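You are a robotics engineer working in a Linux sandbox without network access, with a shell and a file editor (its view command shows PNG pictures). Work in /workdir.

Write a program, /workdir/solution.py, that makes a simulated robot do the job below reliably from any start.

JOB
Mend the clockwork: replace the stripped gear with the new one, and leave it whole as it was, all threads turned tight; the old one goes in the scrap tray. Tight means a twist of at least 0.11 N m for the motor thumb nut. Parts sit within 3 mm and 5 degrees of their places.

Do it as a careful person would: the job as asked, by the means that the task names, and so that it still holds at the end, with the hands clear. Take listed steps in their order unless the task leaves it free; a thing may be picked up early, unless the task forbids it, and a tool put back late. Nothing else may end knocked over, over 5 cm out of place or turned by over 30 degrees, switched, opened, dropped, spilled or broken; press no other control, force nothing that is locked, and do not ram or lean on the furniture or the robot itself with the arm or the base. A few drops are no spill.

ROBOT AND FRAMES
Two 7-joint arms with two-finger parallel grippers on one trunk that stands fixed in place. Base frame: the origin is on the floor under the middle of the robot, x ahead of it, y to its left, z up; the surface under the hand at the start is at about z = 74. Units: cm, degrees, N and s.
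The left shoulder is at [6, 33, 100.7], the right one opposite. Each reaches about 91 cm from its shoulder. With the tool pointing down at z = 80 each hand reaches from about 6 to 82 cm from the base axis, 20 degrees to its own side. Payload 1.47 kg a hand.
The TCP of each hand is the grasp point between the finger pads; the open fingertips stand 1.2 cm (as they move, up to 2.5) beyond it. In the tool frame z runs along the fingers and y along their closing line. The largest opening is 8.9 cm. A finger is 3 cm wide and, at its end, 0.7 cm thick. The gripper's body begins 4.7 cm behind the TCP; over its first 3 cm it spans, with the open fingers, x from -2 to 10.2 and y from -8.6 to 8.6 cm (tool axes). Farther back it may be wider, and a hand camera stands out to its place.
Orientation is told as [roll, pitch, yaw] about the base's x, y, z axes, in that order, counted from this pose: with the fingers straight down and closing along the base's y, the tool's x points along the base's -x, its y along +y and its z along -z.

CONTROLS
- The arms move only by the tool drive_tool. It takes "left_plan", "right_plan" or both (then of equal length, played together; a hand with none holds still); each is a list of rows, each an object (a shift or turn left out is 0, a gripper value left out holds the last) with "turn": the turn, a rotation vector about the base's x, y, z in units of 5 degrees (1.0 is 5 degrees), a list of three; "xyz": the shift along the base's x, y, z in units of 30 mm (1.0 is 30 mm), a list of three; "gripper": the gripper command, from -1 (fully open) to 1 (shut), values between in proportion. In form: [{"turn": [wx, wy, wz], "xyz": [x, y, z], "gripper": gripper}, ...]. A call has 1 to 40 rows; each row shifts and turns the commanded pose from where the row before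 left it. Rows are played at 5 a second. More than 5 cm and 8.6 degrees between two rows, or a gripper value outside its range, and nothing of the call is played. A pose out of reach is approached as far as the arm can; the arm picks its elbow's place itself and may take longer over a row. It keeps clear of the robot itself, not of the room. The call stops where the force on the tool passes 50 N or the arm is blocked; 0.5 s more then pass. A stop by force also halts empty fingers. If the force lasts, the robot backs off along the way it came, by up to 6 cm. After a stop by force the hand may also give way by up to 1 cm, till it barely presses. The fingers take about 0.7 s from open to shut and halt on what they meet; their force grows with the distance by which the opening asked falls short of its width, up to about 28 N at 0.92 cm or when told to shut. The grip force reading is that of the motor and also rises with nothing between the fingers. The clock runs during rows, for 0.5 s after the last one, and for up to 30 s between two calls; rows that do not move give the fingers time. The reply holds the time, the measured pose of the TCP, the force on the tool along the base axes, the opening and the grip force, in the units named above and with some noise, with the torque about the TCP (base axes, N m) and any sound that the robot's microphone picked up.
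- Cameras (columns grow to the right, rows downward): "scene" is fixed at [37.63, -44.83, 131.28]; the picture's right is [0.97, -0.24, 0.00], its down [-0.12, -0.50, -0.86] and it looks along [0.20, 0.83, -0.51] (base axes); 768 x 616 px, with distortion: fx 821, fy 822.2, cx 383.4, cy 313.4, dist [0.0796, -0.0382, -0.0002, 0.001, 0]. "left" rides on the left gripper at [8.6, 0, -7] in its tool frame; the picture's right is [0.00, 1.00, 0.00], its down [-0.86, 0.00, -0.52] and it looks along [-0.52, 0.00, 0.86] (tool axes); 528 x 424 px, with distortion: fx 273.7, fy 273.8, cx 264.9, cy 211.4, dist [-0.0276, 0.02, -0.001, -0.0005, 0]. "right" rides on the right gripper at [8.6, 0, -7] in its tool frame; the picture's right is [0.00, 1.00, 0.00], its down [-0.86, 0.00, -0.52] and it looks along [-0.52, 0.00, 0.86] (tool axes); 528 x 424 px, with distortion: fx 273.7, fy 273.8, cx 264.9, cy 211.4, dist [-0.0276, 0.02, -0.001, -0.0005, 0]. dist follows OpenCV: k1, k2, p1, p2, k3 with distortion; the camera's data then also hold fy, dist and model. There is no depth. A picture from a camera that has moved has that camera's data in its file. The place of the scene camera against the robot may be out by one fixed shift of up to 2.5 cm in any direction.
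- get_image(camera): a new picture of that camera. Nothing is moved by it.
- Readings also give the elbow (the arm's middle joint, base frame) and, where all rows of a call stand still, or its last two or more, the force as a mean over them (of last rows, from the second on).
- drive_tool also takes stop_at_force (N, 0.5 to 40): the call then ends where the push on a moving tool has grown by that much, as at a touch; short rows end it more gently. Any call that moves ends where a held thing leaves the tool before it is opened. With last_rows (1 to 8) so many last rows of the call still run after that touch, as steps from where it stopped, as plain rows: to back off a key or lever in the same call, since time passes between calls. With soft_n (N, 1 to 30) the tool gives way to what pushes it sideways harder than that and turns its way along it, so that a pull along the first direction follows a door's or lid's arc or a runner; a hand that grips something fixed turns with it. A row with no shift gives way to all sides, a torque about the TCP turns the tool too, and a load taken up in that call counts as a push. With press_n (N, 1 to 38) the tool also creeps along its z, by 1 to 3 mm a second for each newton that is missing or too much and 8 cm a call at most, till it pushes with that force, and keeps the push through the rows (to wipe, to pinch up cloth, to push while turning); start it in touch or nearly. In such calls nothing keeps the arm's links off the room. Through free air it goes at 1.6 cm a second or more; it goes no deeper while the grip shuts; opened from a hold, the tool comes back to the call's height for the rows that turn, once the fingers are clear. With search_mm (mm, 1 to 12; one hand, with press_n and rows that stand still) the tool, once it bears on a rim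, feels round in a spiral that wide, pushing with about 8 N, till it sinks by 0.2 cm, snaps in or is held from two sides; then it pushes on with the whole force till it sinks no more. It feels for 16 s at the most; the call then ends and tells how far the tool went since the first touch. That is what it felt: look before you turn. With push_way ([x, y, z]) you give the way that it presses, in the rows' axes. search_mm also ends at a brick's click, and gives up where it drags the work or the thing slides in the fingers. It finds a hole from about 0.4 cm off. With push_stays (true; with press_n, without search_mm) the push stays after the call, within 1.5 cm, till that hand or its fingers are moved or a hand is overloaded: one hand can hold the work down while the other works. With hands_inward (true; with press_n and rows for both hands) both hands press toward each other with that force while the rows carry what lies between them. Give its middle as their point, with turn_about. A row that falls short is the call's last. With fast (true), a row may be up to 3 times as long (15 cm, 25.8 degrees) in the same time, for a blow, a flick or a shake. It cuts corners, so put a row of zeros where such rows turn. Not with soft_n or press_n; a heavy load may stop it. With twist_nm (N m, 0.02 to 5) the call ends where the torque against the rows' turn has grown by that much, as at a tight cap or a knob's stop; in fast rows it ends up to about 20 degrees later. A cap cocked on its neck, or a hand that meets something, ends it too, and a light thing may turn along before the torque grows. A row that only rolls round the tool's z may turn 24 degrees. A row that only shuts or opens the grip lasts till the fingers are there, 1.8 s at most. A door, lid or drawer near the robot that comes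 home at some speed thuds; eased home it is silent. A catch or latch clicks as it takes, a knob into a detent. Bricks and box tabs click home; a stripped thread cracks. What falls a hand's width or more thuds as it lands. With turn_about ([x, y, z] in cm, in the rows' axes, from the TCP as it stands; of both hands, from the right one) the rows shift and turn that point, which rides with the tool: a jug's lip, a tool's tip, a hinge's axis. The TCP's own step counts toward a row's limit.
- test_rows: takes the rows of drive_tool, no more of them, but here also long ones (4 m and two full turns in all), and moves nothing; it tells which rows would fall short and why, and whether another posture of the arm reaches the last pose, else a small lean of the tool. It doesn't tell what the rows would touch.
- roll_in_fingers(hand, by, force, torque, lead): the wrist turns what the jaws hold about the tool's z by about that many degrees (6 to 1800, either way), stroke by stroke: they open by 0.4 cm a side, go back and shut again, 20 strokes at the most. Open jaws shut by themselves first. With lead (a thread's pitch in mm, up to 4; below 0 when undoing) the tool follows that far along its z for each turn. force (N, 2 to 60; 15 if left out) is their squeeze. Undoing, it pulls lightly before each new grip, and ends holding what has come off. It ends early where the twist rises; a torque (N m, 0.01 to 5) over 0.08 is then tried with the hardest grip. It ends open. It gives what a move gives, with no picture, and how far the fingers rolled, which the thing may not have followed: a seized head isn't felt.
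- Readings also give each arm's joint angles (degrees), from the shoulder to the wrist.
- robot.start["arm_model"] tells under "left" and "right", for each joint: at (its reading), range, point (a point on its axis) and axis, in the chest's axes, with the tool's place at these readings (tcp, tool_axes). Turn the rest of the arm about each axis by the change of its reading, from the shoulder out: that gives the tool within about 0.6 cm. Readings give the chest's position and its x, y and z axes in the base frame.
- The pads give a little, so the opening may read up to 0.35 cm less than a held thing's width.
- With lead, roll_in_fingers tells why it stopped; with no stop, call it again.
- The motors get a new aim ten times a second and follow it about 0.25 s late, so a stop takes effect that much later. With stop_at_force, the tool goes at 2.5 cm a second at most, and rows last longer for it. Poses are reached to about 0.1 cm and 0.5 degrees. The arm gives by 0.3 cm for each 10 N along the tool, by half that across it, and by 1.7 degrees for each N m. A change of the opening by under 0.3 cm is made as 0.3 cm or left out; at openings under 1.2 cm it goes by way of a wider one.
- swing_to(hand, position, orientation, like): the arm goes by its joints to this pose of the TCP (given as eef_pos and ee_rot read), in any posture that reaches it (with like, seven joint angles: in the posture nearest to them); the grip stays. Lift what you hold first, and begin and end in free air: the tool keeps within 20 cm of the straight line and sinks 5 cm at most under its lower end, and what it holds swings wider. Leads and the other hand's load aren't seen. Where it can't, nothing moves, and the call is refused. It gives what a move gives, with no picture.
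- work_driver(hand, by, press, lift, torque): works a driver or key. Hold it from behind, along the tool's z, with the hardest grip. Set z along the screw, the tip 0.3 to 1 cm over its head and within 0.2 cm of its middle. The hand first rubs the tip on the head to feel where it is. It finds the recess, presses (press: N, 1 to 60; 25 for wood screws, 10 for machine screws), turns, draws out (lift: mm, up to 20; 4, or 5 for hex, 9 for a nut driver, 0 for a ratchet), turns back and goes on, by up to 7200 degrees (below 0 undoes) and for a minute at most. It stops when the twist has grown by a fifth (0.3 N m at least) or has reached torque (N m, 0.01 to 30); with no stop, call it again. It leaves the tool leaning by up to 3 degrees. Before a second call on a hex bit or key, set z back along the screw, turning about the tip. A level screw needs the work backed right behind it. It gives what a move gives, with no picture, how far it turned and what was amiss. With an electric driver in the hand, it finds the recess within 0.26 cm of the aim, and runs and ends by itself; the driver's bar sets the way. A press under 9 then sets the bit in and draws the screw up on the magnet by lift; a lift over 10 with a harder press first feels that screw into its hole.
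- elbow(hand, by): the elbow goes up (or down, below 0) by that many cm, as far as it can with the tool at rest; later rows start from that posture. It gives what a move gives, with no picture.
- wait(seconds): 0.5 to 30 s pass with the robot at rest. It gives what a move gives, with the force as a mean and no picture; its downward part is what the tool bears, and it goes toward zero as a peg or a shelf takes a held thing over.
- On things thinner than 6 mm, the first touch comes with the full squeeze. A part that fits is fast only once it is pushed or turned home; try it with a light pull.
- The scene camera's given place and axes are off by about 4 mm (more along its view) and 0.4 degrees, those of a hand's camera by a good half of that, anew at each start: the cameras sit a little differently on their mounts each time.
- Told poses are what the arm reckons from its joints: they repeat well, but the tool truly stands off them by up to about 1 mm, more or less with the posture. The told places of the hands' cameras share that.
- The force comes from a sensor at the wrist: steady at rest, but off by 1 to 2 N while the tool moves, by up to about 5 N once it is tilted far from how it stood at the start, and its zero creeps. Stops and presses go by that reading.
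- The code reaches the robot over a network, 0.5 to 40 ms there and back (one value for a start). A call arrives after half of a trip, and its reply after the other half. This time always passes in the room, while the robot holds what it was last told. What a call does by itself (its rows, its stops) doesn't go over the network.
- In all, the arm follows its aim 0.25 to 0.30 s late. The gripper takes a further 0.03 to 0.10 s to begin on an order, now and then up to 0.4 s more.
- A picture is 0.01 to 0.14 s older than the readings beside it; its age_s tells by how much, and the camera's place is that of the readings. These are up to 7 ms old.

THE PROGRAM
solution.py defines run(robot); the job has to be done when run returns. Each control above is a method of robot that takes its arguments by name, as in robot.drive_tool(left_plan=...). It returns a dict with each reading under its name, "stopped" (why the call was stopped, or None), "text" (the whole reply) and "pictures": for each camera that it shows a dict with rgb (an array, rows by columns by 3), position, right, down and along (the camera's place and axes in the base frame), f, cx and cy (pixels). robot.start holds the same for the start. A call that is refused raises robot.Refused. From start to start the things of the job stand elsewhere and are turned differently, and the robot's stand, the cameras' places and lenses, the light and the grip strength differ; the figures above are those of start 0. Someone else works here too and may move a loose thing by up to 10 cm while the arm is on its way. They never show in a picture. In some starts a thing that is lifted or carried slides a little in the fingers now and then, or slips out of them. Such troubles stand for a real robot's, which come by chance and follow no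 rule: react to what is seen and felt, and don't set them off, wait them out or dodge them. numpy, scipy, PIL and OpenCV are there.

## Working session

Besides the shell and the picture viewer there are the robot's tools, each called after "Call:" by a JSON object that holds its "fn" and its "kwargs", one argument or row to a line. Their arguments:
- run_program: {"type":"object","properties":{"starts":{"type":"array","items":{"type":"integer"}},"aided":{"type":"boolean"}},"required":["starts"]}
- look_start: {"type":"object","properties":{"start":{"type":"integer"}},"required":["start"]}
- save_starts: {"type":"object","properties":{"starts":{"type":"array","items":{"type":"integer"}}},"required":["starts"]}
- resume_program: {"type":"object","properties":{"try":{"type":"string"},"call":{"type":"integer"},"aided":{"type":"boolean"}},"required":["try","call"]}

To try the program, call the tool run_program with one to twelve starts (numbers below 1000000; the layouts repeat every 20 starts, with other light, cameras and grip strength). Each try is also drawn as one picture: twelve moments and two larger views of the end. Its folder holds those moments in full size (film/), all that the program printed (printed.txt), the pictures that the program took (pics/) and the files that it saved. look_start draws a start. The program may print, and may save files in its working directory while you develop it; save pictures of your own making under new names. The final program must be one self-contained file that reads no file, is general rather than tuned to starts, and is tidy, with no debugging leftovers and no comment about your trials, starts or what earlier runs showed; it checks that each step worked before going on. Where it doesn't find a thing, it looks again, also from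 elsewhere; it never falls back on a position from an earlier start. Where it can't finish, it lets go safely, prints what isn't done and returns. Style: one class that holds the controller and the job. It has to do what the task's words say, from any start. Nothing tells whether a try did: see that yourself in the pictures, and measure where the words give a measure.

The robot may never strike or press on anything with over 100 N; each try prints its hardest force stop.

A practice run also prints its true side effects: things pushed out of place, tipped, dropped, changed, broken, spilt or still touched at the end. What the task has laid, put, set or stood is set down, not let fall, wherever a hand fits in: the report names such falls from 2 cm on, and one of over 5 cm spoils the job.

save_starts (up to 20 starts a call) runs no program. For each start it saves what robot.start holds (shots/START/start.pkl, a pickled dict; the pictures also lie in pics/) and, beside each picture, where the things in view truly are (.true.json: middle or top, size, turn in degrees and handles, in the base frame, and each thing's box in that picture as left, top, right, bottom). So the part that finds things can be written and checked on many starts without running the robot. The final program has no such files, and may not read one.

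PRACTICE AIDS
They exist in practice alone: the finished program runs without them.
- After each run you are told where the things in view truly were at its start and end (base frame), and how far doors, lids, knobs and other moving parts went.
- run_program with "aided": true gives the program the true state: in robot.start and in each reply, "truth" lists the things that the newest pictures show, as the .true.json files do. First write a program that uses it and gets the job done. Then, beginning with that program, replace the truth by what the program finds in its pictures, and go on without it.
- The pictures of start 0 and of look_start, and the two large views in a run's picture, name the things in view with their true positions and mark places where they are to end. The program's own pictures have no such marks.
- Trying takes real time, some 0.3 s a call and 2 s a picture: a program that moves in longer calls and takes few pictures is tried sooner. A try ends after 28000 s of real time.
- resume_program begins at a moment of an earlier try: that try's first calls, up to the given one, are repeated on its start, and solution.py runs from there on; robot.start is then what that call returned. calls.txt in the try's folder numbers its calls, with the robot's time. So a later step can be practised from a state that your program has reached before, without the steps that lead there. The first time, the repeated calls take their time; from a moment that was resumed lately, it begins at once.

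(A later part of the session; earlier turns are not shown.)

Call:
{"fn": "run_program", "kwargs": {
  "starts": [100,141,182,223,264,305,346,387,428,469,510,551]
}}

```text
start 100: the program ran to its end; ended at 623 s after 374 calls; force stops 0; side effects: none; picture: runs/039_start100/film.png
truly, at the start (base frame, cm): red spring barrel middle [69.1, 14.2, 77.5], turned -90.0 degrees; steel double gear middle [65.3, 14.2, 78.5], turned -90.0 degrees; new gear middle [60.7, 35.3, 75.1], turned -82.0 degrees; yellow motor cover middle [65.3, 11.6, 79.6], turned -90.0 degrees; motor winder middle [69.1, 14.2, 80.5], turned -90.0 degrees; motor thumb nut middle [65.3, 17.8, 80.8], turned -90.0 degrees; motor thumb nut middle [65.3, 5.4, 80.8], turned -90.0 degrees; stripped gear middle [65.3, 11.2, 78.8], turned -90.0 degrees; scrap tray top [51.8, 27.0, 74.4], turned -90.0 degrees; scrap tray middle [51.8, 27.0, 75.1], turned -90.0 degrees; red buffer beam middle [47.8, -14.0, 74.5], turned -90.0 degrees; green boiler middle [55.8, -17.7, 76.3], turned -90.0 degrees; boiler collar middle [63.3, -14.5, 74.4], turned -90.0 degrees; motor base middle [65.3, 11.6, 77.7], turned -90.0 degrees; red buffer beam middle [47.8, -20.5, 74.5], turned -90.0 degrees; boiler collar middle [63.3, -20.7, 74.4], turned -90.0 degrees
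truly, at the end (base frame, cm): red spring barrel middle [69.0, 14.1, 77.5], turned -90.0 degrees; steel double gear middle [65.2, 14.1, 78.5], turned -90.0 degrees; new gear middle [65.2, 11.2, 78.8], turned -82.0 degrees; yellow motor cover middle [65.2, 11.5, 79.6], turned -90.0 degrees; motor winder middle [69.0, 14.1, 80.5], turned -90.0 degrees; motor thumb nut middle [65.2, 17.7, 80.8], turned 96.0 degrees; motor thumb nut middle [65.2, 5.3, 80.8], turned 110.0 degrees; stripped gear middle [52.1, 27.2, 75.5], turned -90.0 degrees; scrap tray top [51.8, 27.0, 74.4], turned -90.0 degrees; scrap tray middle [51.8, 27.0, 75.1], turned -90.0 degrees; motor base middle [65.2, 11.5, 77.7], turned -90.0 degrees; engine frame middle [50.3, -46.5, 78.5], turned -90.0 degrees; clockwork leaflet middle [86.2, 19.3, 87.3], turned -92.0 degrees; roof screw middle [54.8, -63.9, 75.2], turned -90.0 degrees; roof screw middle [54.8, -67.1, 75.2], turned -90.0 degrees; white lantern middle [47.8, -32.5, 75.1], turned -90.0 degrees
The clockwork is mended.

start 141: the program ran to its end; ended at 683 s after 411 calls; force stops 0; side effects: none; picture: runs/039_start141/film.png
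truly, at the start (base frame, cm): red spring barrel middle [59.1, 14.2, 77.5], turned -90.0 degrees; steel double gear middle [55.3, 14.2, 78.5], turned -90.0 degrees; new gear middle [61.5, 32.0, 75.1], turned -127.0 degrees; yellow motor cover middle [55.3, 11.6, 79.6], turned -90.0 degrees; motor winder middle [59.1, 14.2, 80.5], turned -90.0 degrees; motor thumb nut middle [55.3, 17.8, 80.8], turned -90.0 degrees; motor thumb nut middle [55.3, 5.4, 80.8], turned -90.0 degrees; stripped gear middle [55.3, 11.2, 78.8], turned -90.0 degrees; scrap tray top [47.0, 32.4, 74.4], turned 106.0 degrees; green boiler middle [45.8, -17.7, 76.3], turned -90.0 degrees; boiler collar middle [53.3, -14.5, 74.4], turned -90.0 degrees; red buffer beam middle [37.8, -14.0, 74.5], turned -90.0 degrees; red wheelset middle [62.3, -15.9, 76.6], turned -90.0 degrees; boiler collar middle [53.3, -20.7, 74.4], turned -90.0 degrees; red buffer beam middle [37.8, -20.5, 74.5], turned -90.0 degrees; motor base middle [55.3, 11.6, 77.7], turned -90.0 degrees
truly, at the end (base frame, cm): red spring barrel middle [59.1, 14.3, 77.5], turned -90.0 degrees; steel double gear middle [55.3, 14.3, 78.5], turned -90.0 degrees; new gear middle [55.4, 11.3, 78.8], turned -126.0 degrees; yellow motor cover middle [55.4, 11.7, 79.6], turned -90.0 degrees; motor winder middle [59.1, 14.3, 80.5], turned -90.0 degrees; motor thumb nut middle [55.3, 17.9, 80.8], turned 103.0 degrees; motor thumb nut middle [55.4, 5.5, 80.8], turned 117.0 degrees; stripped gear middle [47.1, 32.5, 75.5], turned -88.0 degrees; scrap tray top [47.0, 32.4, 74.4], turned 106.0 degrees; scrap tray middle [47.0, 32.4, 75.1], turned 106.0 degrees; motor base middle [55.3, 11.7, 77.7], turned -90.0 degrees; engine frame middle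 [40.3, -46.5, 78.5], turned -90.0 degrees; roof screw middle [44.8, -63.9, 75.2], turned -90.0 degrees; roof screw middle [44.8, -67.1, 75.2], turned -90.0 degrees; screw stand middle [44.8, -65.5, 74.5], turned -90.0 degrees; white lantern middle [37.8, -32.5, 75.1], turned -90.0 degrees
the cover slipped out of the fingers
The clockwork is mended.

start 182: the program ran to its end; ended at 660 s after 415 calls; force stops 0; side effects: none; picture: runs/039_start182/film.png
truly, at the start (base frame, cm): red spring barrel middle [49.1, 19.2, 77.5], turned -90.0 degrees; steel double gear middle [45.3, 19.2, 78.5], turned -90.0 degrees; new gear middle [40.4, 39.2, 75.1], turned 39.0 degrees; green governor middle [45.3, 13.3, 79.0], turned -90.0 degrees; yellow motor cover middle [45.3, 16.6, 79.6], turned -90.0 degrees; motor winder middle [49.1, 19.2, 80.5], turned -90.0 degrees; motor thumb nut middle [45.3, 22.8, 80.8], turned -90.0 degrees; motor thumb nut middle [45.3, 10.4, 80.8], turned -90.0 degrees; stripped gear middle [45.3, 16.2, 78.8], turned -90.0 degrees; scrap tray top [31.8, 32.0, 74.4], turned -90.0 degrees; red wheelset middle [52.3, -10.9, 76.6], turned -90.0 degrees; boiler collar middle [43.3, -9.5, 74.4], turned -90.0 degrees; motor base middle [45.3, 16.6, 77.7], turned -90.0 degrees; green boiler middle [35.8, -12.7, 76.3], turned -90.0 degrees; red wheelset middle [52.3, -16.5, 76.6], turned -90.0 degrees; boiler collar middle [43.3, -15.7, 74.4], turned -90.0 degrees
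truly, at the end (base frame, cm): red spring barrel middle [49.1, 19.1, 77.5], turned -90.0 degrees; steel double gear middle [45.3, 19.1, 78.5], turned -90.0 degrees; new gear middle [45.2, 16.1, 78.8], turned 39.0 degrees; yellow motor cover middle [45.3, 16.5, 79.6], turned -90.0 degrees; motor winder middle [49.1, 19.1, 80.5], turned -90.0 degrees; motor thumb nut middle [45.3, 22.7, 80.8], turned 94.0 degrees; motor thumb nut middle [45.3, 10.3, 80.8], turned 120.0 degrees; stripped gear middle [31.9, 32.3, 75.5], turned -96.0 degrees; scrap tray top [31.8, 32.0, 74.4], turned -90.0 degrees; scrap tray middle [31.8, 32.0, 75.1], turned -90.0 degrees; motor base middle [45.3, 16.5, 77.7], turned -90.0 degrees; engine frame middle [30.3, -41.5, 78.5], turned -90.0 degrees; roof screw middle [34.8, -58.9, 75.2], turned -90.0 degrees; roof screw middle [34.8, -62.1, 75.2], turned -90.0 degrees; screw stand middle [34.8, -60.5, 74.5], turned -90.0 degrees; green coal bunker middle [43.3, -59.5, 75.3], turned -90.0 degrees
The clockwork is mended.

start 223: the program ran to its end; ended at 768 s after 462 calls; force stops 0; side effects: none; picture: runs/039_start223/film.png
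truly, at the start (base frame, cm): red spring barrel middle [49.1, 14.2, 77.5], turned -90.0 degrees; steel double gear middle [45.3, 14.2, 78.5], turned -90.0 degrees; new gear middle [58.5, 5.6, 75.1], turned -136.0 degrees; green governor middle [45.3, 8.3, 79.0], turned -90.0 degrees; yellow motor cover middle [45.3, 11.6, 79.6], turned -90.0 degrees; motor winder middle [49.1, 14.2, 80.5], turned -90.0 degrees; motor thumb nut middle [45.3, 17.8, 80.8], turned -90.0 degrees; motor thumb nut middle [45.3, 5.4, 80.8], turned -90.0 degrees; stripped gear middle [45.3, 11.2, 78.8], turned -90.0 degrees; scrap tray top [50.7, 29.5, 74.4], turned 157.0 degrees; red wheelset middle [52.3, -15.9, 76.6], turned -90.0 degrees; boiler collar middle [43.3, -14.5, 74.4], turned -90.0 degrees; green boiler middle [35.8, -17.7, 76.3], turned -90.0 degrees; red wheelset middle [52.3, -21.5, 76.6], turned -90.0 degrees; boiler collar middle [43.3, -20.7, 74.4], turned -90.0 degrees; motor base middle [45.3, 11.6, 77.7], turned -90.0 degrees
truly, at the end (base frame, cm): red spring barrel middle [48.9, 14.1, 77.5], turned -90.0 degrees; steel double gear middle [45.2, 14.1, 78.5], turned -90.0 degrees; new gear middle [45.1, 11.1, 78.8], turned -136.0 degrees; green governor middle [45.2, 8.2, 79.0], turned -89.0 degrees; yellow motor cover middle [45.2, 11.5, 79.6], turned -90.0 degrees; motor winder middle [49.0, 14.1, 80.5], turned -90.0 degrees; motor thumb nut middle [45.1, 17.7, 80.8], turned -37.0 degrees; motor thumb nut middle [45.2, 5.3, 80.8], turned 123.0 degrees; stripped gear middle [50.9, 29.8, 75.5], turned -84.0 degrees; scrap tray top [50.7, 29.5, 74.4], turned 157.0 degrees; scrap tray middle [50.7, 29.5, 75.1], turned 157.0 degrees; motor base middle [45.2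, 11.5, 77.7], turned -90.0 degrees; clockwork leaflet middle [74.7, 19.7, 87.3], turned -85.0 degrees; engine frame middle [30.3, -46.5, 78.5], turned -90.0 degrees; roof screw middle [34.8, -63.9, 75.2], turned -90.0 degrees; roof screw middle [34.8, -67.1, 75.2], turned -90.0 degrees
the second thumb nut slipped out of the fingers
The clockwork is mended.

start 264: the program ran to its end; ended at 645 s after 394 calls; force stops 0; side effects: none; picture: runs/039_start264/film.png
truly, at the start (base frame, cm): red spring barrel middle [59.1, 24.2, 77.5], turned -90.0 degrees; steel double gear middle [55.3, 24.2, 78.5], turned -90.0 degrees; new gear middle [50.8, 43.1, 75.1], turned 119.0 degrees; yellow motor cover middle [55.3, 21.6, 79.6], turned -90.0 degrees; motor winder middle [59.1, 24.2, 80.5], turned -90.0 degrees; motor thumb nut middle [55.3, 27.8, 80.8], turned -90.0 degrees; motor thumb nut middle [55.3, 15.4, 80.8], turned -90.0 degrees; stripped gear middle [55.3, 21.2, 78.8], turned -90.0 degrees; scrap tray top [41.8, 37.0, 74.4], turned -90.0 degrees; green boiler middle [45.8, -7.7, 76.3], turned -90.0 degrees; boiler collar middle [53.3, -4.5, 74.4], turned -90.0 degrees; red buffer beam middle [37.8, -4.0, 74.5], turned -90.0 degrees; red wheelset middle [62.3, -5.9, 76.6], turned -90.0 degrees; boiler collar middle [53.3, -10.7, 74.4], turned -90.0 degrees; red buffer beam middle [37.8, -10.5, 74.5], turned -90.0 degrees; motor base middle [55.3, 21.6, 77.7], turned -90.0 degrees
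truly, at the end (base frame, cm): red spring barrel middle [59.0, 24.2, 77.5], turned -90.0 degrees; steel double gear middle [55.2, 24.1, 78.5], turned -90.0 degrees; new gear middle [55.2, 21.2, 78.8], turned 116.0 degrees; yellow motor cover middle [55.2, 21.6, 79.6], turned -89.0 degrees; motor winder middle [59.0, 24.2, 80.5], turned -90.0 degrees; motor thumb nut middle [55.2, 27.7, 80.8], turned 97.0 degrees; motor thumb nut middle [55.3, 15.3, 80.8], turned 112.0 degrees; stripped gear middle [41.9, 37.2, 75.5], turned -90.0 degrees; scrap tray top [41.8, 37.0, 74.4], turned -90.0 degrees; scrap tray middle [41.8, 37.0, 75.1], turned -90.0 degrees; motor base middle [55.2, 21.5, 77.7], turned -90.0 degrees; roof screw middle [44.8, -53.9, 75.2], turned -90.0 degrees; roof screw middle [44.8, -57.1, 75.2], turned -90.0 degrees; screw stand middle [44.8, -55.5, 74.5], turned -90.0 degrees; engine frame middle [40.3, -36.5, 78.5], turned -90.0 degrees; cross screwdriver middle [46.3, -68.0, 75.5], turned 0.0 degrees
The clockwork is mended.

start 305: the program ran to its end; ended at 738 s after 448 calls; force stops 0; side effects: none; picture: runs/039_start305/film.png
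truly, at the start (base frame, cm): red spring barrel middle [59.1, 14.2, 77.5], turned -90.0 degrees; steel double gear middle [55.3, 14.2, 78.5], turned -90.0 degrees; new gear middle [36.8, 25.2, 75.1], turned -147.0 degrees; yellow motor cover middle [55.3, 11.6, 79.6], turned -90.0 degrees; motor winder middle [59.1, 14.2, 80.5], turned -90.0 degrees; motor thumb nut middle [55.3, 17.8, 80.8], turned -90.0 degrees; motor thumb nut middle [55.3, 5.4, 80.8], turned -90.0 degrees; stripped gear middle [55.3, 11.2, 78.8], turned -90.0 degrees; scrap tray top [62.5, 30.8, 74.4], turned -150.0 degrees; green boiler middle [45.8, -17.7, 76.3], turned -90.0 degrees; boiler collar middle [53.3, -14.5, 74.4], turned -90.0 degrees; red wheelset middle [62.3, -15.9, 76.6], turned -90.0 degrees; red buffer beam middle [37.8, -14.0, 74.5], turned -90.0 degrees; boiler collar middle [53.3, -20.7, 74.4], turned -90.0 degrees; red wheelset middle [62.3, -21.5, 76.6], turned -90.0 degrees; red buffer beam middle [37.8, -20.5, 74.5], turned -90.0 degrees
truly, at the end (base frame, cm): red spring barrel middle [59.1, 14.2, 77.5], turned -90.0 degrees; steel double gear middle [55.3, 14.2, 78.5], turned -90.0 degrees; new gear middle [55.3, 11.2, 78.8], turned -156.0 degrees; yellow motor cover middle [55.3, 11.6, 79.6], turned -91.0 degrees; motor winder middle [59.1, 14.2, 80.5], turned -90.0 degrees; motor thumb nut middle [55.3, 17.8, 80.8], turned 109.0 degrees; motor thumb nut middle [55.2, 5.4, 80.8], turned 119.0 degrees; stripped gear middle [62.4, 30.8, 75.5], turned -90.0 degrees; scrap tray top [62.5, 30.8, 74.4], turned -150.0 degrees; scrap tray middle [62.5, 30.8, 75.1], turned -150.0 degrees; motor base middle [55.3, 11.6, 77.7], turned -90.0 degrees; engine frame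 middle [40.3, -46.5, 78.5], turned -90.0 degrees; clockwork leaflet middle [84.3, 8.7, 87.3], turned -80.0 degrees; roof screw middle [44.8, -63.9, 75.2], turned -90.0 degrees; roof screw middle [44.8, -67.1, 75.2], turned -90.0 degrees; screw stand middle [44.8, -65.5, 74.5], turned -90.0 degrees
the jaws shut to 0.0 cm on the new gear
the governor has shifted in the fingers
The clockwork is mended.

start 346: the program ran to its end; ended at 698 s after 441 calls; force stops 0; side effects: none; picture: runs/039_start346/film.png
truly, at the start (base frame, cm): red spring barrel middle [59.1, 14.2, 77.5], turned -90.0 degrees; steel double gear middle [55.3, 14.2, 78.5], turned -90.0 degrees; new gear middle [57.7, 30.4, 75.1], turned 137.0 degrees; yellow motor cover middle [55.3, 11.6, 79.6], turned -90.0 degrees; motor winder middle [59.1, 14.2, 80.5], turned -90.0 degrees; motor thumb nut middle [55.3, 17.8, 80.8], turned -90.0 degrees; motor thumb nut middle [55.3, 5.4, 80.8], turned -90.0 degrees; stripped gear middle [55.3, 11.2, 78.8], turned -90.0 degrees; scrap tray top [45.5, 27.4, 74.4], turned 28.0 degrees; scrap tray middle [45.5, 27.4, 75.1], turned 28.0 degrees; red buffer beam middle [37.8, -14.0, 74.5], turned -90.0 degrees; green boiler middle [45.8, -17.7, 76.3], turned -90.0 degrees; red buffer beam middle [37.8, -20.5, 74.5], turned -90.0 degrees; boiler collar middle [53.3, -14.5, 74.4], turned -90.0 degrees; boiler collar middle [53.3, -20.7, 74.4], turned -90.0 degrees; motor base middle [55.3, 11.6, 77.7], turned -90.0 degrees
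truly, at the end (base frame, cm): red spring barrel middle [59.1, 14.2, 77.5], turned -90.0 degrees; steel double gear middle [55.3, 14.2, 78.5], turned -90.0 degrees; new gear middle [55.3, 11.2, 78.8], turned 137.0 degrees; green governor middle [55.3, 8.3, 79.0], turned -91.0 degrees; yellow motor cover middle [55.3, 11.6, 79.6], turned -90.0 degrees; motor winder middle [59.1, 14.2, 80.5], turned -90.0 degrees; motor thumb nut middle [55.3, 17.8, 80.8], turned 102.0 degrees; motor thumb nut middle [55.3, 5.4, 80.8], turned 114.0 degrees; stripped gear middle [45.5, 27.6, 75.5], turned -89.0 degrees; scrap tray top [45.5, 27.4, 74.4], turned 28.0 degrees; scrap tray middle [45.5, 27.4, 75.1], turned 28.0 degrees; motor base middle [55.3, 11.6, 77.7], turned -90.0 degrees; engine frame middle [40.3, -46.5, 78.5], turned -90.0 degrees; roof screw middle [44.8, -63.9, 75.2], turned -90.0 degrees; roof screw middle [44.8, -67.1, 75.2], turned -90.0 degrees; screw stand middle [44.8, -65.5, 74.5], turned -90.0 degrees
the new gear has shifted in the fingers
The clockwork is mended.

start 387: the program ran to its end; ended at 734 s after 430 calls; force stops 0; side effects: none; picture: runs/039_start387/film.png
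truly, at the start (base frame, cm): red spring barrel middle [59.1, 14.2, 77.5], turned -90.0 degrees; steel double gear middle [55.3, 14.2, 78.5], turned -90.0 degrees; new gear middle [51.0, 35.8, 75.1], turned 123.0 degrees; yellow motor cover middle [55.3, 11.6, 79.6], turned -90.0 degrees; motor winder middle [59.1, 14.2, 80.5], turned -90.0 degrees; motor thumb nut middle [55.3, 17.8, 80.8], turned -90.0 degrees; motor thumb nut middle [55.3, 5.4, 80.8], turned -90.0 degrees; stripped gear middle [55.3, 11.2, 78.8], turned -90.0 degrees; scrap tray top [41.8, 27.0, 74.4], turned -90.0 degrees; red buffer beam middle [37.8, -14.0, 74.5], turned -90.0 degrees; green boiler middle [45.8, -17.7, 76.3], turned -90.0 degrees; red buffer beam middle [37.8, -20.5, 74.5], turned -90.0 degrees; boiler collar middle [53.3, -14.5, 74.4], turned -90.0 degrees; scrap tray middle [41.8, 27.0, 75.1], turned -90.0 degrees; boiler collar middle [53.3, -20.7, 74.4], turned -90.0 degrees; steel whistle middle [37.8, -27.5, 75.2], turned -90.0 degrees
truly, at the end (base frame, cm): red spring barrel middle [59.1, 14.1, 77.5], turned -91.0 degrees; steel double gear middle [55.3, 14.2, 78.5], turned -91.0 degrees; new gear middle [55.3, 11.2, 78.8], turned 154.0 degrees; yellow motor cover middle [55.3, 11.6, 79.6], turned -91.0 degrees; motor winder middle [59.1, 14.1, 80.5], turned -91.0 degrees; motor thumb nut middle [55.3, 17.8, 80.8], turned 93.0 degrees; motor thumb nut middle [55.2, 5.4, 80.8], turned 120.0 degrees; stripped gear middle [41.9, 27.2, 75.5], turned -90.0 degrees; scrap tray top [41.8, 27.0, 74.4], turned -90.0 degrees; scrap tray middle [41.8, 27.0, 75.1], turned -90.0 degrees; motor base middle [55.2, 11.6, 77.7], turned -91.0 degrees; engine frame middle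 [40.3, -46.5, 78.5], turned -90.0 degrees; roof screw middle [44.8, -63.9, 75.2], turned -90.0 degrees; roof screw middle [44.8, -67.1, 75.2], turned -90.0 degrees; screw stand middle [44.8, -65.5, 74.5], turned -90.0 degrees; white lantern middle [37.8, -32.5, 75.1], turned -90.0 degrees
the first thumb nut has shifted in the fingers
The clockwork is mended.

start 428: the program ran to its end; ended at 656 s after 386 calls; force stops 0; side effects: none; picture: runs/039_start428/film.png
truly, at the start (base frame, cm): red spring barrel middle [69.1, 14.2, 77.5], turned -90.0 degrees; steel double gear middle [65.3, 14.2, 78.5], turned -90.0 degrees; new gear middle [61.8, 32.8, 75.1], turned -79.0 degrees; yellow motor cover middle [65.3, 11.6, 79.6], turned -90.0 degrees; motor winder middle [69.1, 14.2, 80.5], turned -90.0 degrees; motor thumb nut middle [65.3, 17.8, 80.8], turned -90.0 degrees; motor thumb nut middle [65.3, 5.4, 80.8], turned -90.0 degrees; stripped gear middle [65.3, 11.2, 78.8], turned -90.0 degrees; scrap tray top [51.8, 27.0, 74.4], turned -90.0 degrees; red buffer beam middle [47.8, -14.0, 74.5], turned -90.0 degrees; green boiler middle [55.8, -17.7, 76.3], turned -90.0 degrees; red buffer beam middle [47.8, -20.5, 74.5], turned -90.0 degrees; steel whistle middle [47.8, -27.5, 75.2], turned -90.0 degrees; boiler collar middle [63.3, -14.5, 74.4], turned -90.0 degrees; boiler collar middle [63.3, -20.7, 74.4], turned -90.0 degrees; brass steam dome middle [55.8, -28.5, 75.0], turned -90.0 degrees
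truly, at the end (base frame, cm): red spring barrel middle [69.1, 14.2, 77.5], turned -90.0 degrees; steel double gear middle [65.3, 14.2, 78.5], turned -90.0 degrees; new gear middle [65.3, 11.2, 78.8], turned -79.0 degrees; yellow motor cover middle [65.3, 11.6, 79.6], turned -90.0 degrees; motor winder middle [69.1, 14.2, 80.5], turned -90.0 degrees; motor thumb nut middle [65.3, 17.8, 80.8], turned 96.0 degrees; motor thumb nut middle [65.3, 5.4, 80.8], turned 113.0 degrees; stripped gear middle [52.0, 27.2, 75.5], turned -90.0 degrees; scrap tray top [51.8, 27.0, 74.4], turned -90.0 degrees; scrap tray middle [51.8, 27.0, 75.1], turned -90.0 degrees; motor base middle [65.3, 11.6, 77.7], turned -90.0 degrees; engine frame middle [50.3, -46.5, 78.5], turned -90.0 degrees; roof screw middle [54.8, -63.9, 75.2], turned -90.0 degrees; roof screw middle [54.8, -67.1, 75.2], turned -90.0 degrees; white lantern middle [47.8, -32.5, 75.1], turned -90.0 degrees; screw stand middle [54.8, -65.5, 74.5], turned -90.0 degrees
the jaws shut to 2.6 cm on the cover
The clockwork is mended.

start 469: the program ran to its end; ended at 643 s after 393 calls; force stops 0; side effects: none; picture: runs/039_start469/film.png
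truly, at the start (base frame, cm): red spring barrel middle [49.1, 14.2, 77.5], turned -90.0 degrees; steel double gear middle [45.3, 14.2, 78.5], turned -90.0 degrees; new gear middle [50.8, 24.4, 75.1], turned 167.0 degrees; green governor middle [45.3, 8.3, 79.0], turned -90.0 degrees; yellow motor cover middle [45.3, 11.6, 79.6], turned -90.0 degrees; motor winder middle [49.1, 14.2, 80.5], turned -90.0 degrees; motor thumb nut middle [45.3, 17.8, 80.8], turned -90.0 degrees; motor thumb nut middle [45.3, 5.4, 80.8], turned -90.0 degrees; stripped gear middle [45.3, 11.2, 78.8], turned -90.0 degrees; scrap tray top [39.8, 35.1, 74.4], turned 48.0 degrees; clockwork leaflet middle [70.3, -1.5, 87.3], turned -90.0 degrees; red wheelset middle [52.3, -15.9, 76.6], turned -90.0 degrees; motor base middle [45.3, 11.6, 77.7], turned -90.0 degrees; scrap tray middle [39.8, 35.1, 75.1], turned 48.0 degrees; boiler collar middle [43.3, -14.5, 74.4], turned -90.0 degrees; red wheelset middle [52.3, -21.5, 76.6], turned -90.0 degrees
truly, at the end (base frame, cm): red spring barrel middle [49.0, 14.2, 77.5], turned -89.0 degrees; steel double gear middle [45.2, 14.2, 78.5], turned -90.0 degrees; new gear middle [45.2, 11.1, 78.8], turned 167.0 degrees; green governor middle [45.2, 8.2, 79.0], turned -90.0 degrees; yellow motor cover middle [45.2, 11.5, 79.6], turned -89.0 degrees; motor winder middle [49.0, 14.2, 80.5], turned -90.0 degrees; motor thumb nut middle [45.1, 17.8, 80.8], turned 112.0 degrees; motor thumb nut middle [45.2, 5.4, 80.8], turned 125.0 degrees; stripped gear middle [39.9, 35.2, 75.5], turned -87.0 degrees; scrap tray top [39.8, 35.1, 74.4], turned 48.0 degrees; scrap tray middle [39.8, 35.1, 75.1], turned 48.0 degrees; engine frame middle [30.3,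 -46.5, 78.5], turned -90.0 degrees; motor base middle [45.2, 11.6, 77.7], turned -90.0 degrees; roof screw middle [34.8, -63.9, 75.2], turned -90.0 degrees; roof screw middle [34.8, -67.1, 75.2], turned -90.0 degrees; screw stand middle [34.8, -65.5, 74.5], turned -90.0 degrees
The clockwork is mended.

start 510: the program ran to its end; ended at 730 s after 430 calls; force stops 0; side effects: none; picture: runs/039_start510/film.png
truly, at the start (base frame, cm): red spring barrel middle [69.1, 14.2, 77.5], turned -90.0 degrees; steel double gear middle [65.3, 14.2, 78.5], turned -90.0 degrees; new gear middle [70.2, -0.9, 75.1], turned 4.0 degrees; yellow motor cover middle [65.3, 11.6, 79.6], turned -90.0 degrees; motor winder middle [69.1, 14.2, 80.5], turned -90.0 degrees; motor thumb nut middle [65.3, 17.8, 80.8], turned -90.0 degrees; motor thumb nut middle [65.3, 5.4, 80.8], turned -90.0 degrees; stripped gear middle [65.3, 11.2, 78.8], turned -90.0 degrees; scrap tray top [55.8, 31.4, 74.4], turned 69.0 degrees; scrap tray middle [55.8, 31.4, 75.1], turned 69.0 degrees; red buffer beam middle [47.8, -14.0, 74.5], turned -90.0 degrees; red buffer beam middle [47.8, -20.5, 74.5], turned -90.0 degrees; green boiler middle [55.8, -17.7, 76.3], turned -90.0 degrees; steel whistle middle [47.8, -27.5, 75.2], turned -90.0 degrees; boiler collar middle [63.3, -14.5, 74.4], turned -90.0 degrees; white lantern middle [47.8, -32.5, 75.1], turned -90.0 degrees
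truly, at the end (base frame, cm): red spring barrel middle [69.1, 14.2, 77.5], turned -90.0 degrees; steel double gear middle [65.3, 14.2, 78.5], turned -90.0 degrees; new gear middle [65.3, 11.2, 78.8], turned 114.0 degrees; yellow motor cover middle [65.3, 11.6, 79.6], turned -90.0 degrees; motor winder middle [69.1, 14.2, 80.5], turned -90.0 degrees; motor thumb nut middle [65.3, 17.8, 80.8], turned 98.0 degrees; motor thumb nut middle [65.3, 5.4, 80.8], turned 114.0 degrees; stripped gear middle [56.2, 31.4, 75.5], turned -84.0 degrees; scrap tray top [55.8, 31.4, 74.4], turned 69.0 degrees; scrap tray middle [55.8, 31.4, 75.1], turned 69.0 degrees; motor base middle [65.3, 11.6, 77.7], turned -90.0 degrees; engine frame middle [50.3, -46.5, 78.5], turned -90.0 degrees; roof screw middle [54.8, -63.9, 75.2], turned -90.0 degrees; roof screw middle [54.8, -67.1, 75.2], turned -90.0 degrees; white lantern middle [47.8, -32.5, 75.1], turned -90.0 degrees; screw stand middle [54.8, -65.5, 74.5], turned -90.0 degrees
the new gear stands in an awkward place
the cover stands in an awkward place
The clockwork is mended.

start 551: the program ran to its end; ended at 667 s after 404 calls; force stops 0; side effects: none; picture: runs/039_start551/film.png
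truly, at the start (base frame, cm): red spring barrel middle [59.1, 19.2, 77.5], turned -90.0 degrees; steel double gear middle [55.3, 19.2, 78.5], turned -90.0 degrees; new gear middle [60.2, 34.5, 75.1], turned 115.0 degrees; green governor middle [55.3, 13.3, 79.0], turned -90.0 degrees; yellow motor cover middle [55.3, 16.6, 79.6], turned -90.0 degrees; motor winder middle [59.1, 19.2, 80.5], turned -90.0 degrees; motor thumb nut middle [55.3, 22.8, 80.8], turned -90.0 degrees; motor thumb nut middle [55.3, 10.4, 80.8], turned -90.0 degrees; stripped gear middle [55.3, 16.2, 78.8], turned -90.0 degrees; scrap tray top [41.8, 32.0, 74.4], turned -90.0 degrees; red buffer beam middle [37.8, -9.0, 74.5], turned -90.0 degrees; green boiler middle [45.8, -12.7, 76.3], turned -90.0 degrees; red buffer beam middle [37.8, -15.5, 74.5], turned -90.0 degrees; scrap tray middle [41.8, 32.0, 75.1], turned -90.0 degrees; boiler collar middle [53.3, -9.5, 74.4], turned -90.0 degrees; steel whistle middle [37.8, -22.5, 75.2], turned -90.0 degrees
truly, at the end (base frame, cm): red spring barrel middle [59.1, 19.3, 77.5], turned -90.0 degrees; steel double gear middle [55.3, 19.3, 78.5], turned -90.0 degrees; new gear middle [55.2, 16.3, 78.8], turned 115.0 degrees; green governor middle [55.3, 13.4, 79.0], turned -90.0 degrees; yellow motor cover middle [55.3, 16.6, 79.6], turned -90.0 degrees; motor winder middle [59.0, 19.3, 80.5], turned -90.0 degrees; motor thumb nut middle [55.3, 22.9, 80.8], turned 96.0 degrees; motor thumb nut middle [55.2, 10.5, 80.8], turned 114.0 degrees; stripped gear middle [42.0, 32.4, 75.5], turned -90.0 degrees; scrap tray top [41.8, 32.0, 74.4], turned -90.0 degrees; scrap tray middle [41.8, 32.0, 75.1], turned -90.0 degrees; motor base middle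 [55.2, 16.7, 77.7], turned -90.0 degrees; engine frame middle [40.3, -41.5, 78.5], turned -90.0 degrees; roof screw middle [44.8, -58.9, 75.2], turned -90.0 degrees; roof screw middle [44.8, -62.1, 75.2], turned -90.0 degrees; screw stand middle [44.8, -60.5, 74.5], turned -90.0 degrees
the cover stands in an awkward place
The clockwork is mended.
```

```bash
cd /workdir && ls runs/039_start510 runs/039_start510/pics | head -30; python3 - <<'EOF'
import glob,cv2,numpy as np
tiles=[]
for d in sorted(glob.glob('runs/039_start*')):
    f=sorted(glob.glob(d+'/pics/*left.png'))
    im=cv2.imread(f[-2]); im=cv2.resize(im[20:330,60:470],None,fx=0.95,fy=0.95)
    im=np.clip(im.astype(float)*(110/im.mean()),0,255).astype(np.uint8)
    cv2.putText(im,d.split('start')[1],(5,20),0,0.7,(255,255,255),2); tiles.append(im)
cv2.imwrite('v/end39.png',np.vstack([np.hstack(tiles[i:i+4]) for i in (0,4,8)]))
EOF
```

```text
runs/039_start510:
calls.txt
film
film.png
pics
printed.txt
solution.py

runs/039_start510/pics:
000_left.json
000_left.png
000_right.json
000_right.png
000_scene.json
000_scene.png
005_left.json
005_left.png
015_left.json
015_left.png
018_left.json
018_left.png
021_left.json
021_left.png
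023_left.json
023_left.png
027_left.json
027_left.png
030_left.json
030_left.png
035_left.json
```

View /workdir/v/end39.png

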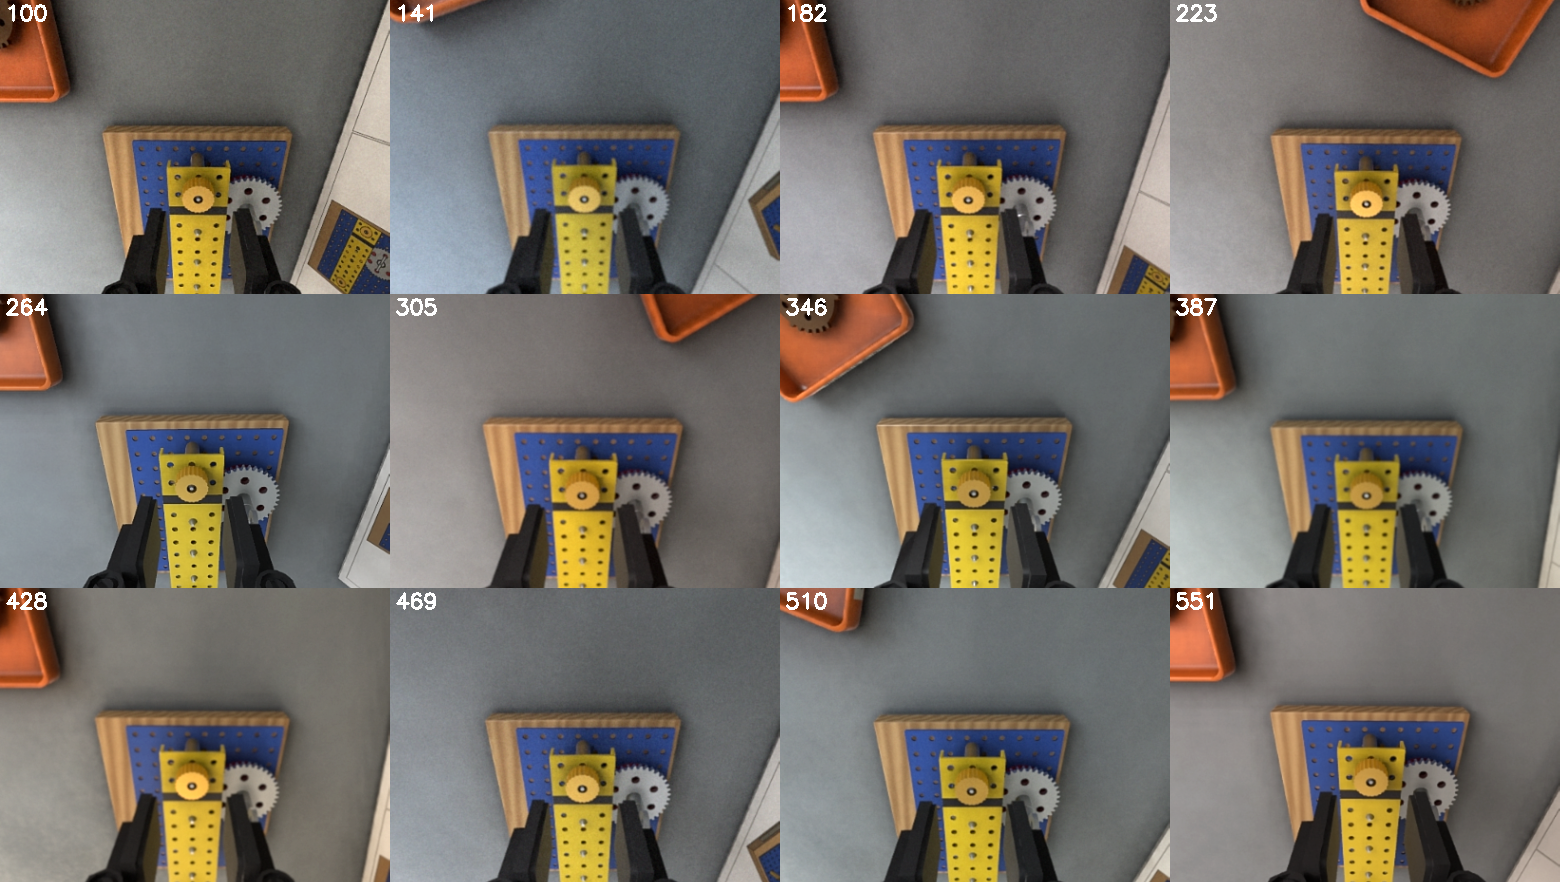

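View /workdir/runs/039_start551/film.png

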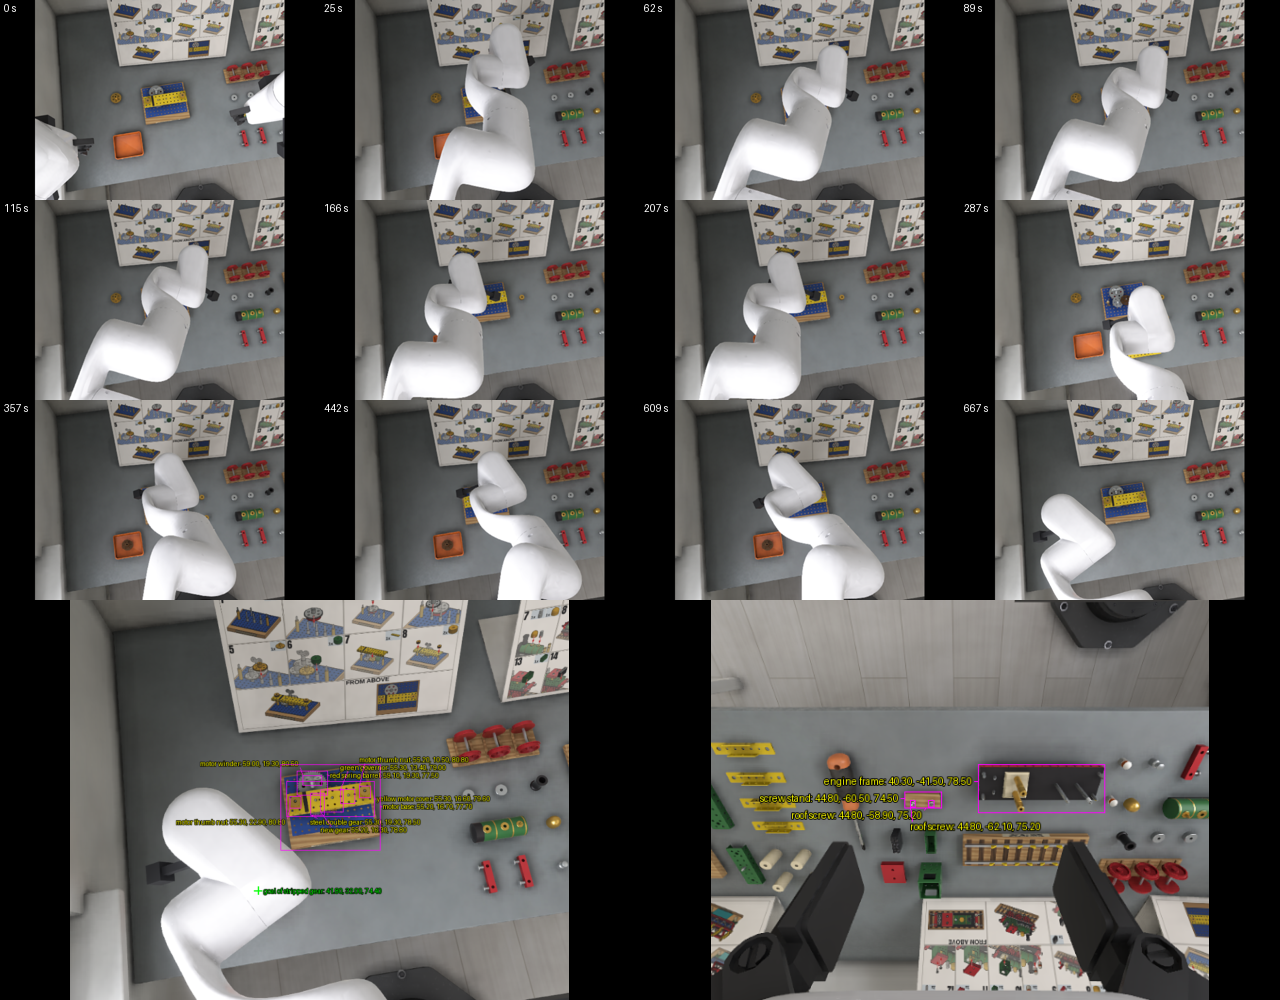

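```bash
cd /workdir && cat > gov.py <<'EOF'
import glob,cv2,numpy as np,sys,json
tiles=[]
for d in sorted(glob.glob('runs/%s_start*'%sys.argv[1])):
    fs=sorted(glob.glob(d+'/pics/*left.png')); pick=None
    for i,f in enumerate(fs):
        im=cv2.imread(f); g=im.astype(np.float32); g=g/np.median(g.reshape(-1,3),0)
        h,s,v=np.moveaxis(cv2.cvtColor(g,cv2.COLOR_BGR2HSV),2,0)
        c=(slice(170,260),slice(235,295))
        green=((h>100)&(h<160)&(s>0.25))[c].sum(); blue=((h>205)&(h<245)&(s>0.35))[100:330,150:380].sum()
        if green>250 and blue>4000: pick=i
    im=cv2.imread(fs[pick]); im=cv2.resize(im[60:300,125:405],None,fx=1.3,fy=1.3)
    im=np.clip(im.astype(float)*(110/im.mean()),0,255).astype(np.uint8)
    cv2.putText(im,d.split('start')[1]+' '+fs[pick][-12:-9],(5,20),0,0.7,(255,255,255),2); tiles.append(im)
    if d[-3:] in ('510','551'):
        cv2.imwrite('v/aw%s.png'%d[-3:],np.hstack([cv2.resize(cv2.imread(f),None,fx=0.7,fy=0.7) for f in fs[pick+1:pick+5]]))
while len(tiles)%4: tiles.append(0*tiles[0])
cv2.imwrite('v/gov.png',np.vstack([np.hstack(tiles[i:i+4]) for i in range(0,len(tiles),4)]))
EOF
python3 gov.py 039; python3 -c "
import cv2,numpy as np
cv2.imwrite('v/aw.png',np.vstack([cv2.imread('v/aw510.png'),cv2.imread('v/aw551.png')]))"
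```

```text
(no output)
```

View /workdir/v/gov.png

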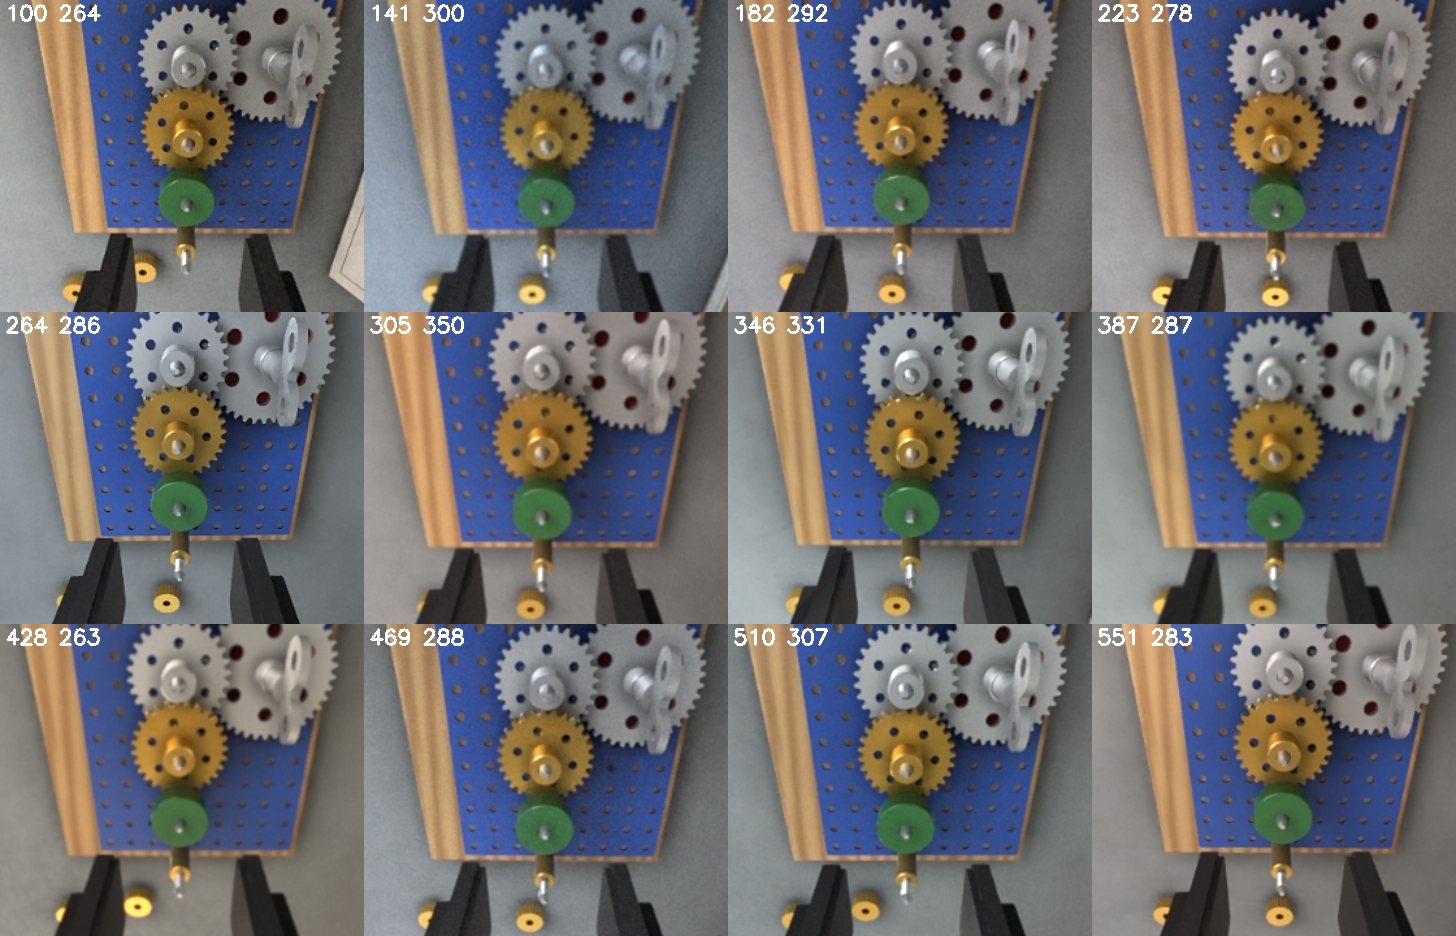

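View /workdir/v/aw.png

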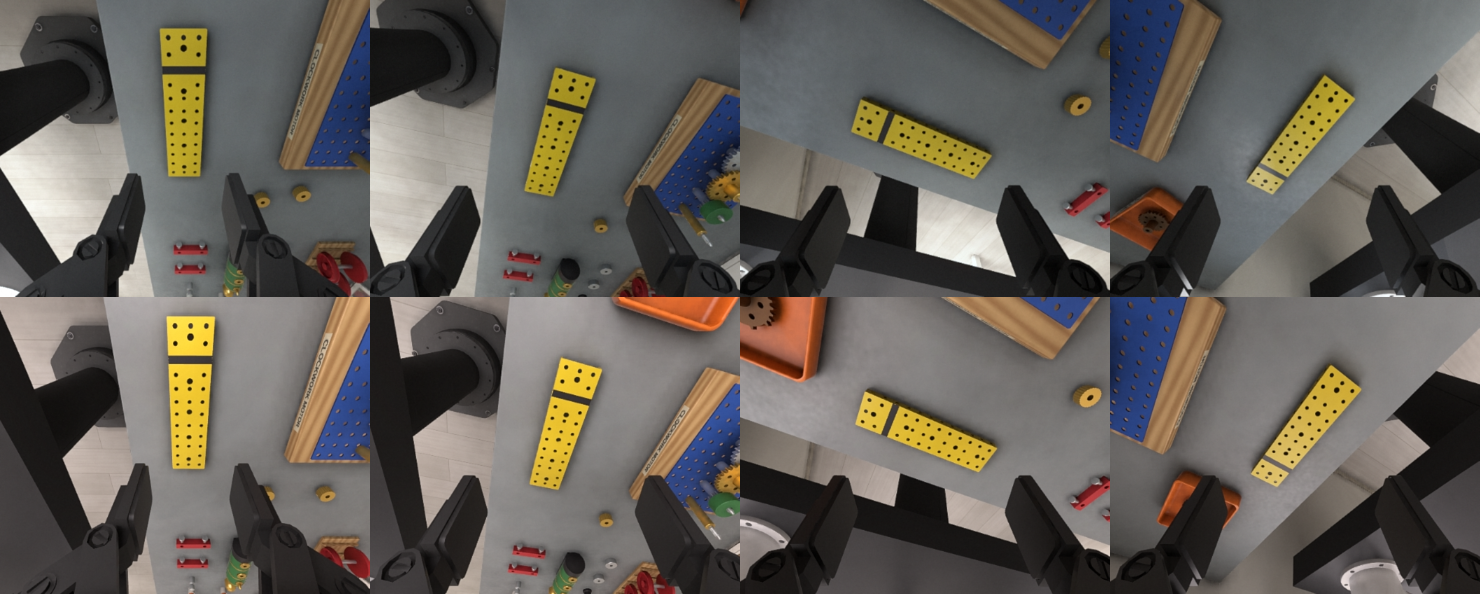

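```bash
cd /workdir && grep -l "cover stands in an awkward" runs/*/printed.txt; python3 mk.py; cat t5.py | head -40
```

```text
runs/015_start24/printed.txt
runs/019_start56/printed.txt
runs/039_start510/printed.txt
runs/039_start551/printed.txt
import pickle,glob,numpy as np,cv2,sys,time
import core
from core import *
np.set_printoptions(precision=2,suppress=True,linewidth=200)
L=lambda f: pickle.load(open(f,'rb'))
class R: pass
class D(Mender):
    def note(s,*w): print('   >',*w)
P={p.name:p for p in (NUT_A,NUT_B,COVER,GOVERNOR,NEW_GEAR,OLD_GEAR,TRAY)}
def view(m,o):
    st,h=m.state,m.held; m.state=o['state']; m.held=P.get(o['held'])
    v=m.develop(o['pictures']['left']); v['hand']=m.hand_mask(v); m.state,m.held=st,h
    if m.mount.any(): m.map_table(v,False)
    return v
def load(f,cls=D):
    o=L(f); r=R(); st=int(f.split('start')[1].split('/')[0])
    r.start=dict(o['state'],arm_model=L('shots/%d/start.pkl'%(st%20))['arm_model']); m=cls(r); m.mount=o['mount']; m.motor=o['motor']; m.aim=o['aim']; m.held=P.get(o['held'])
    m.free,m.bare=(np.unpackbits(o.get(k,o['free']))[:m.free.size].reshape(m.free.shape)>0 for k in ('free','bare')); m.places={P[k]:v for k,v in o['places'].items()}
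    m.fitted={P[k] for k in o.get('fitted',[])}; m.astray={P[k]:v for k,v in o.get('astray',{}).items()}; m.setbacks=o.get('setbacks',0)
    if o.get('grip'): w,mi,q=o['grip']; m.grip=Grip(w,mi,Rotation.from_quat(q))
    if m.mount.any() and m.bare.sum()>3000: m.find_edges()
    return o,m,view(m,o)
```

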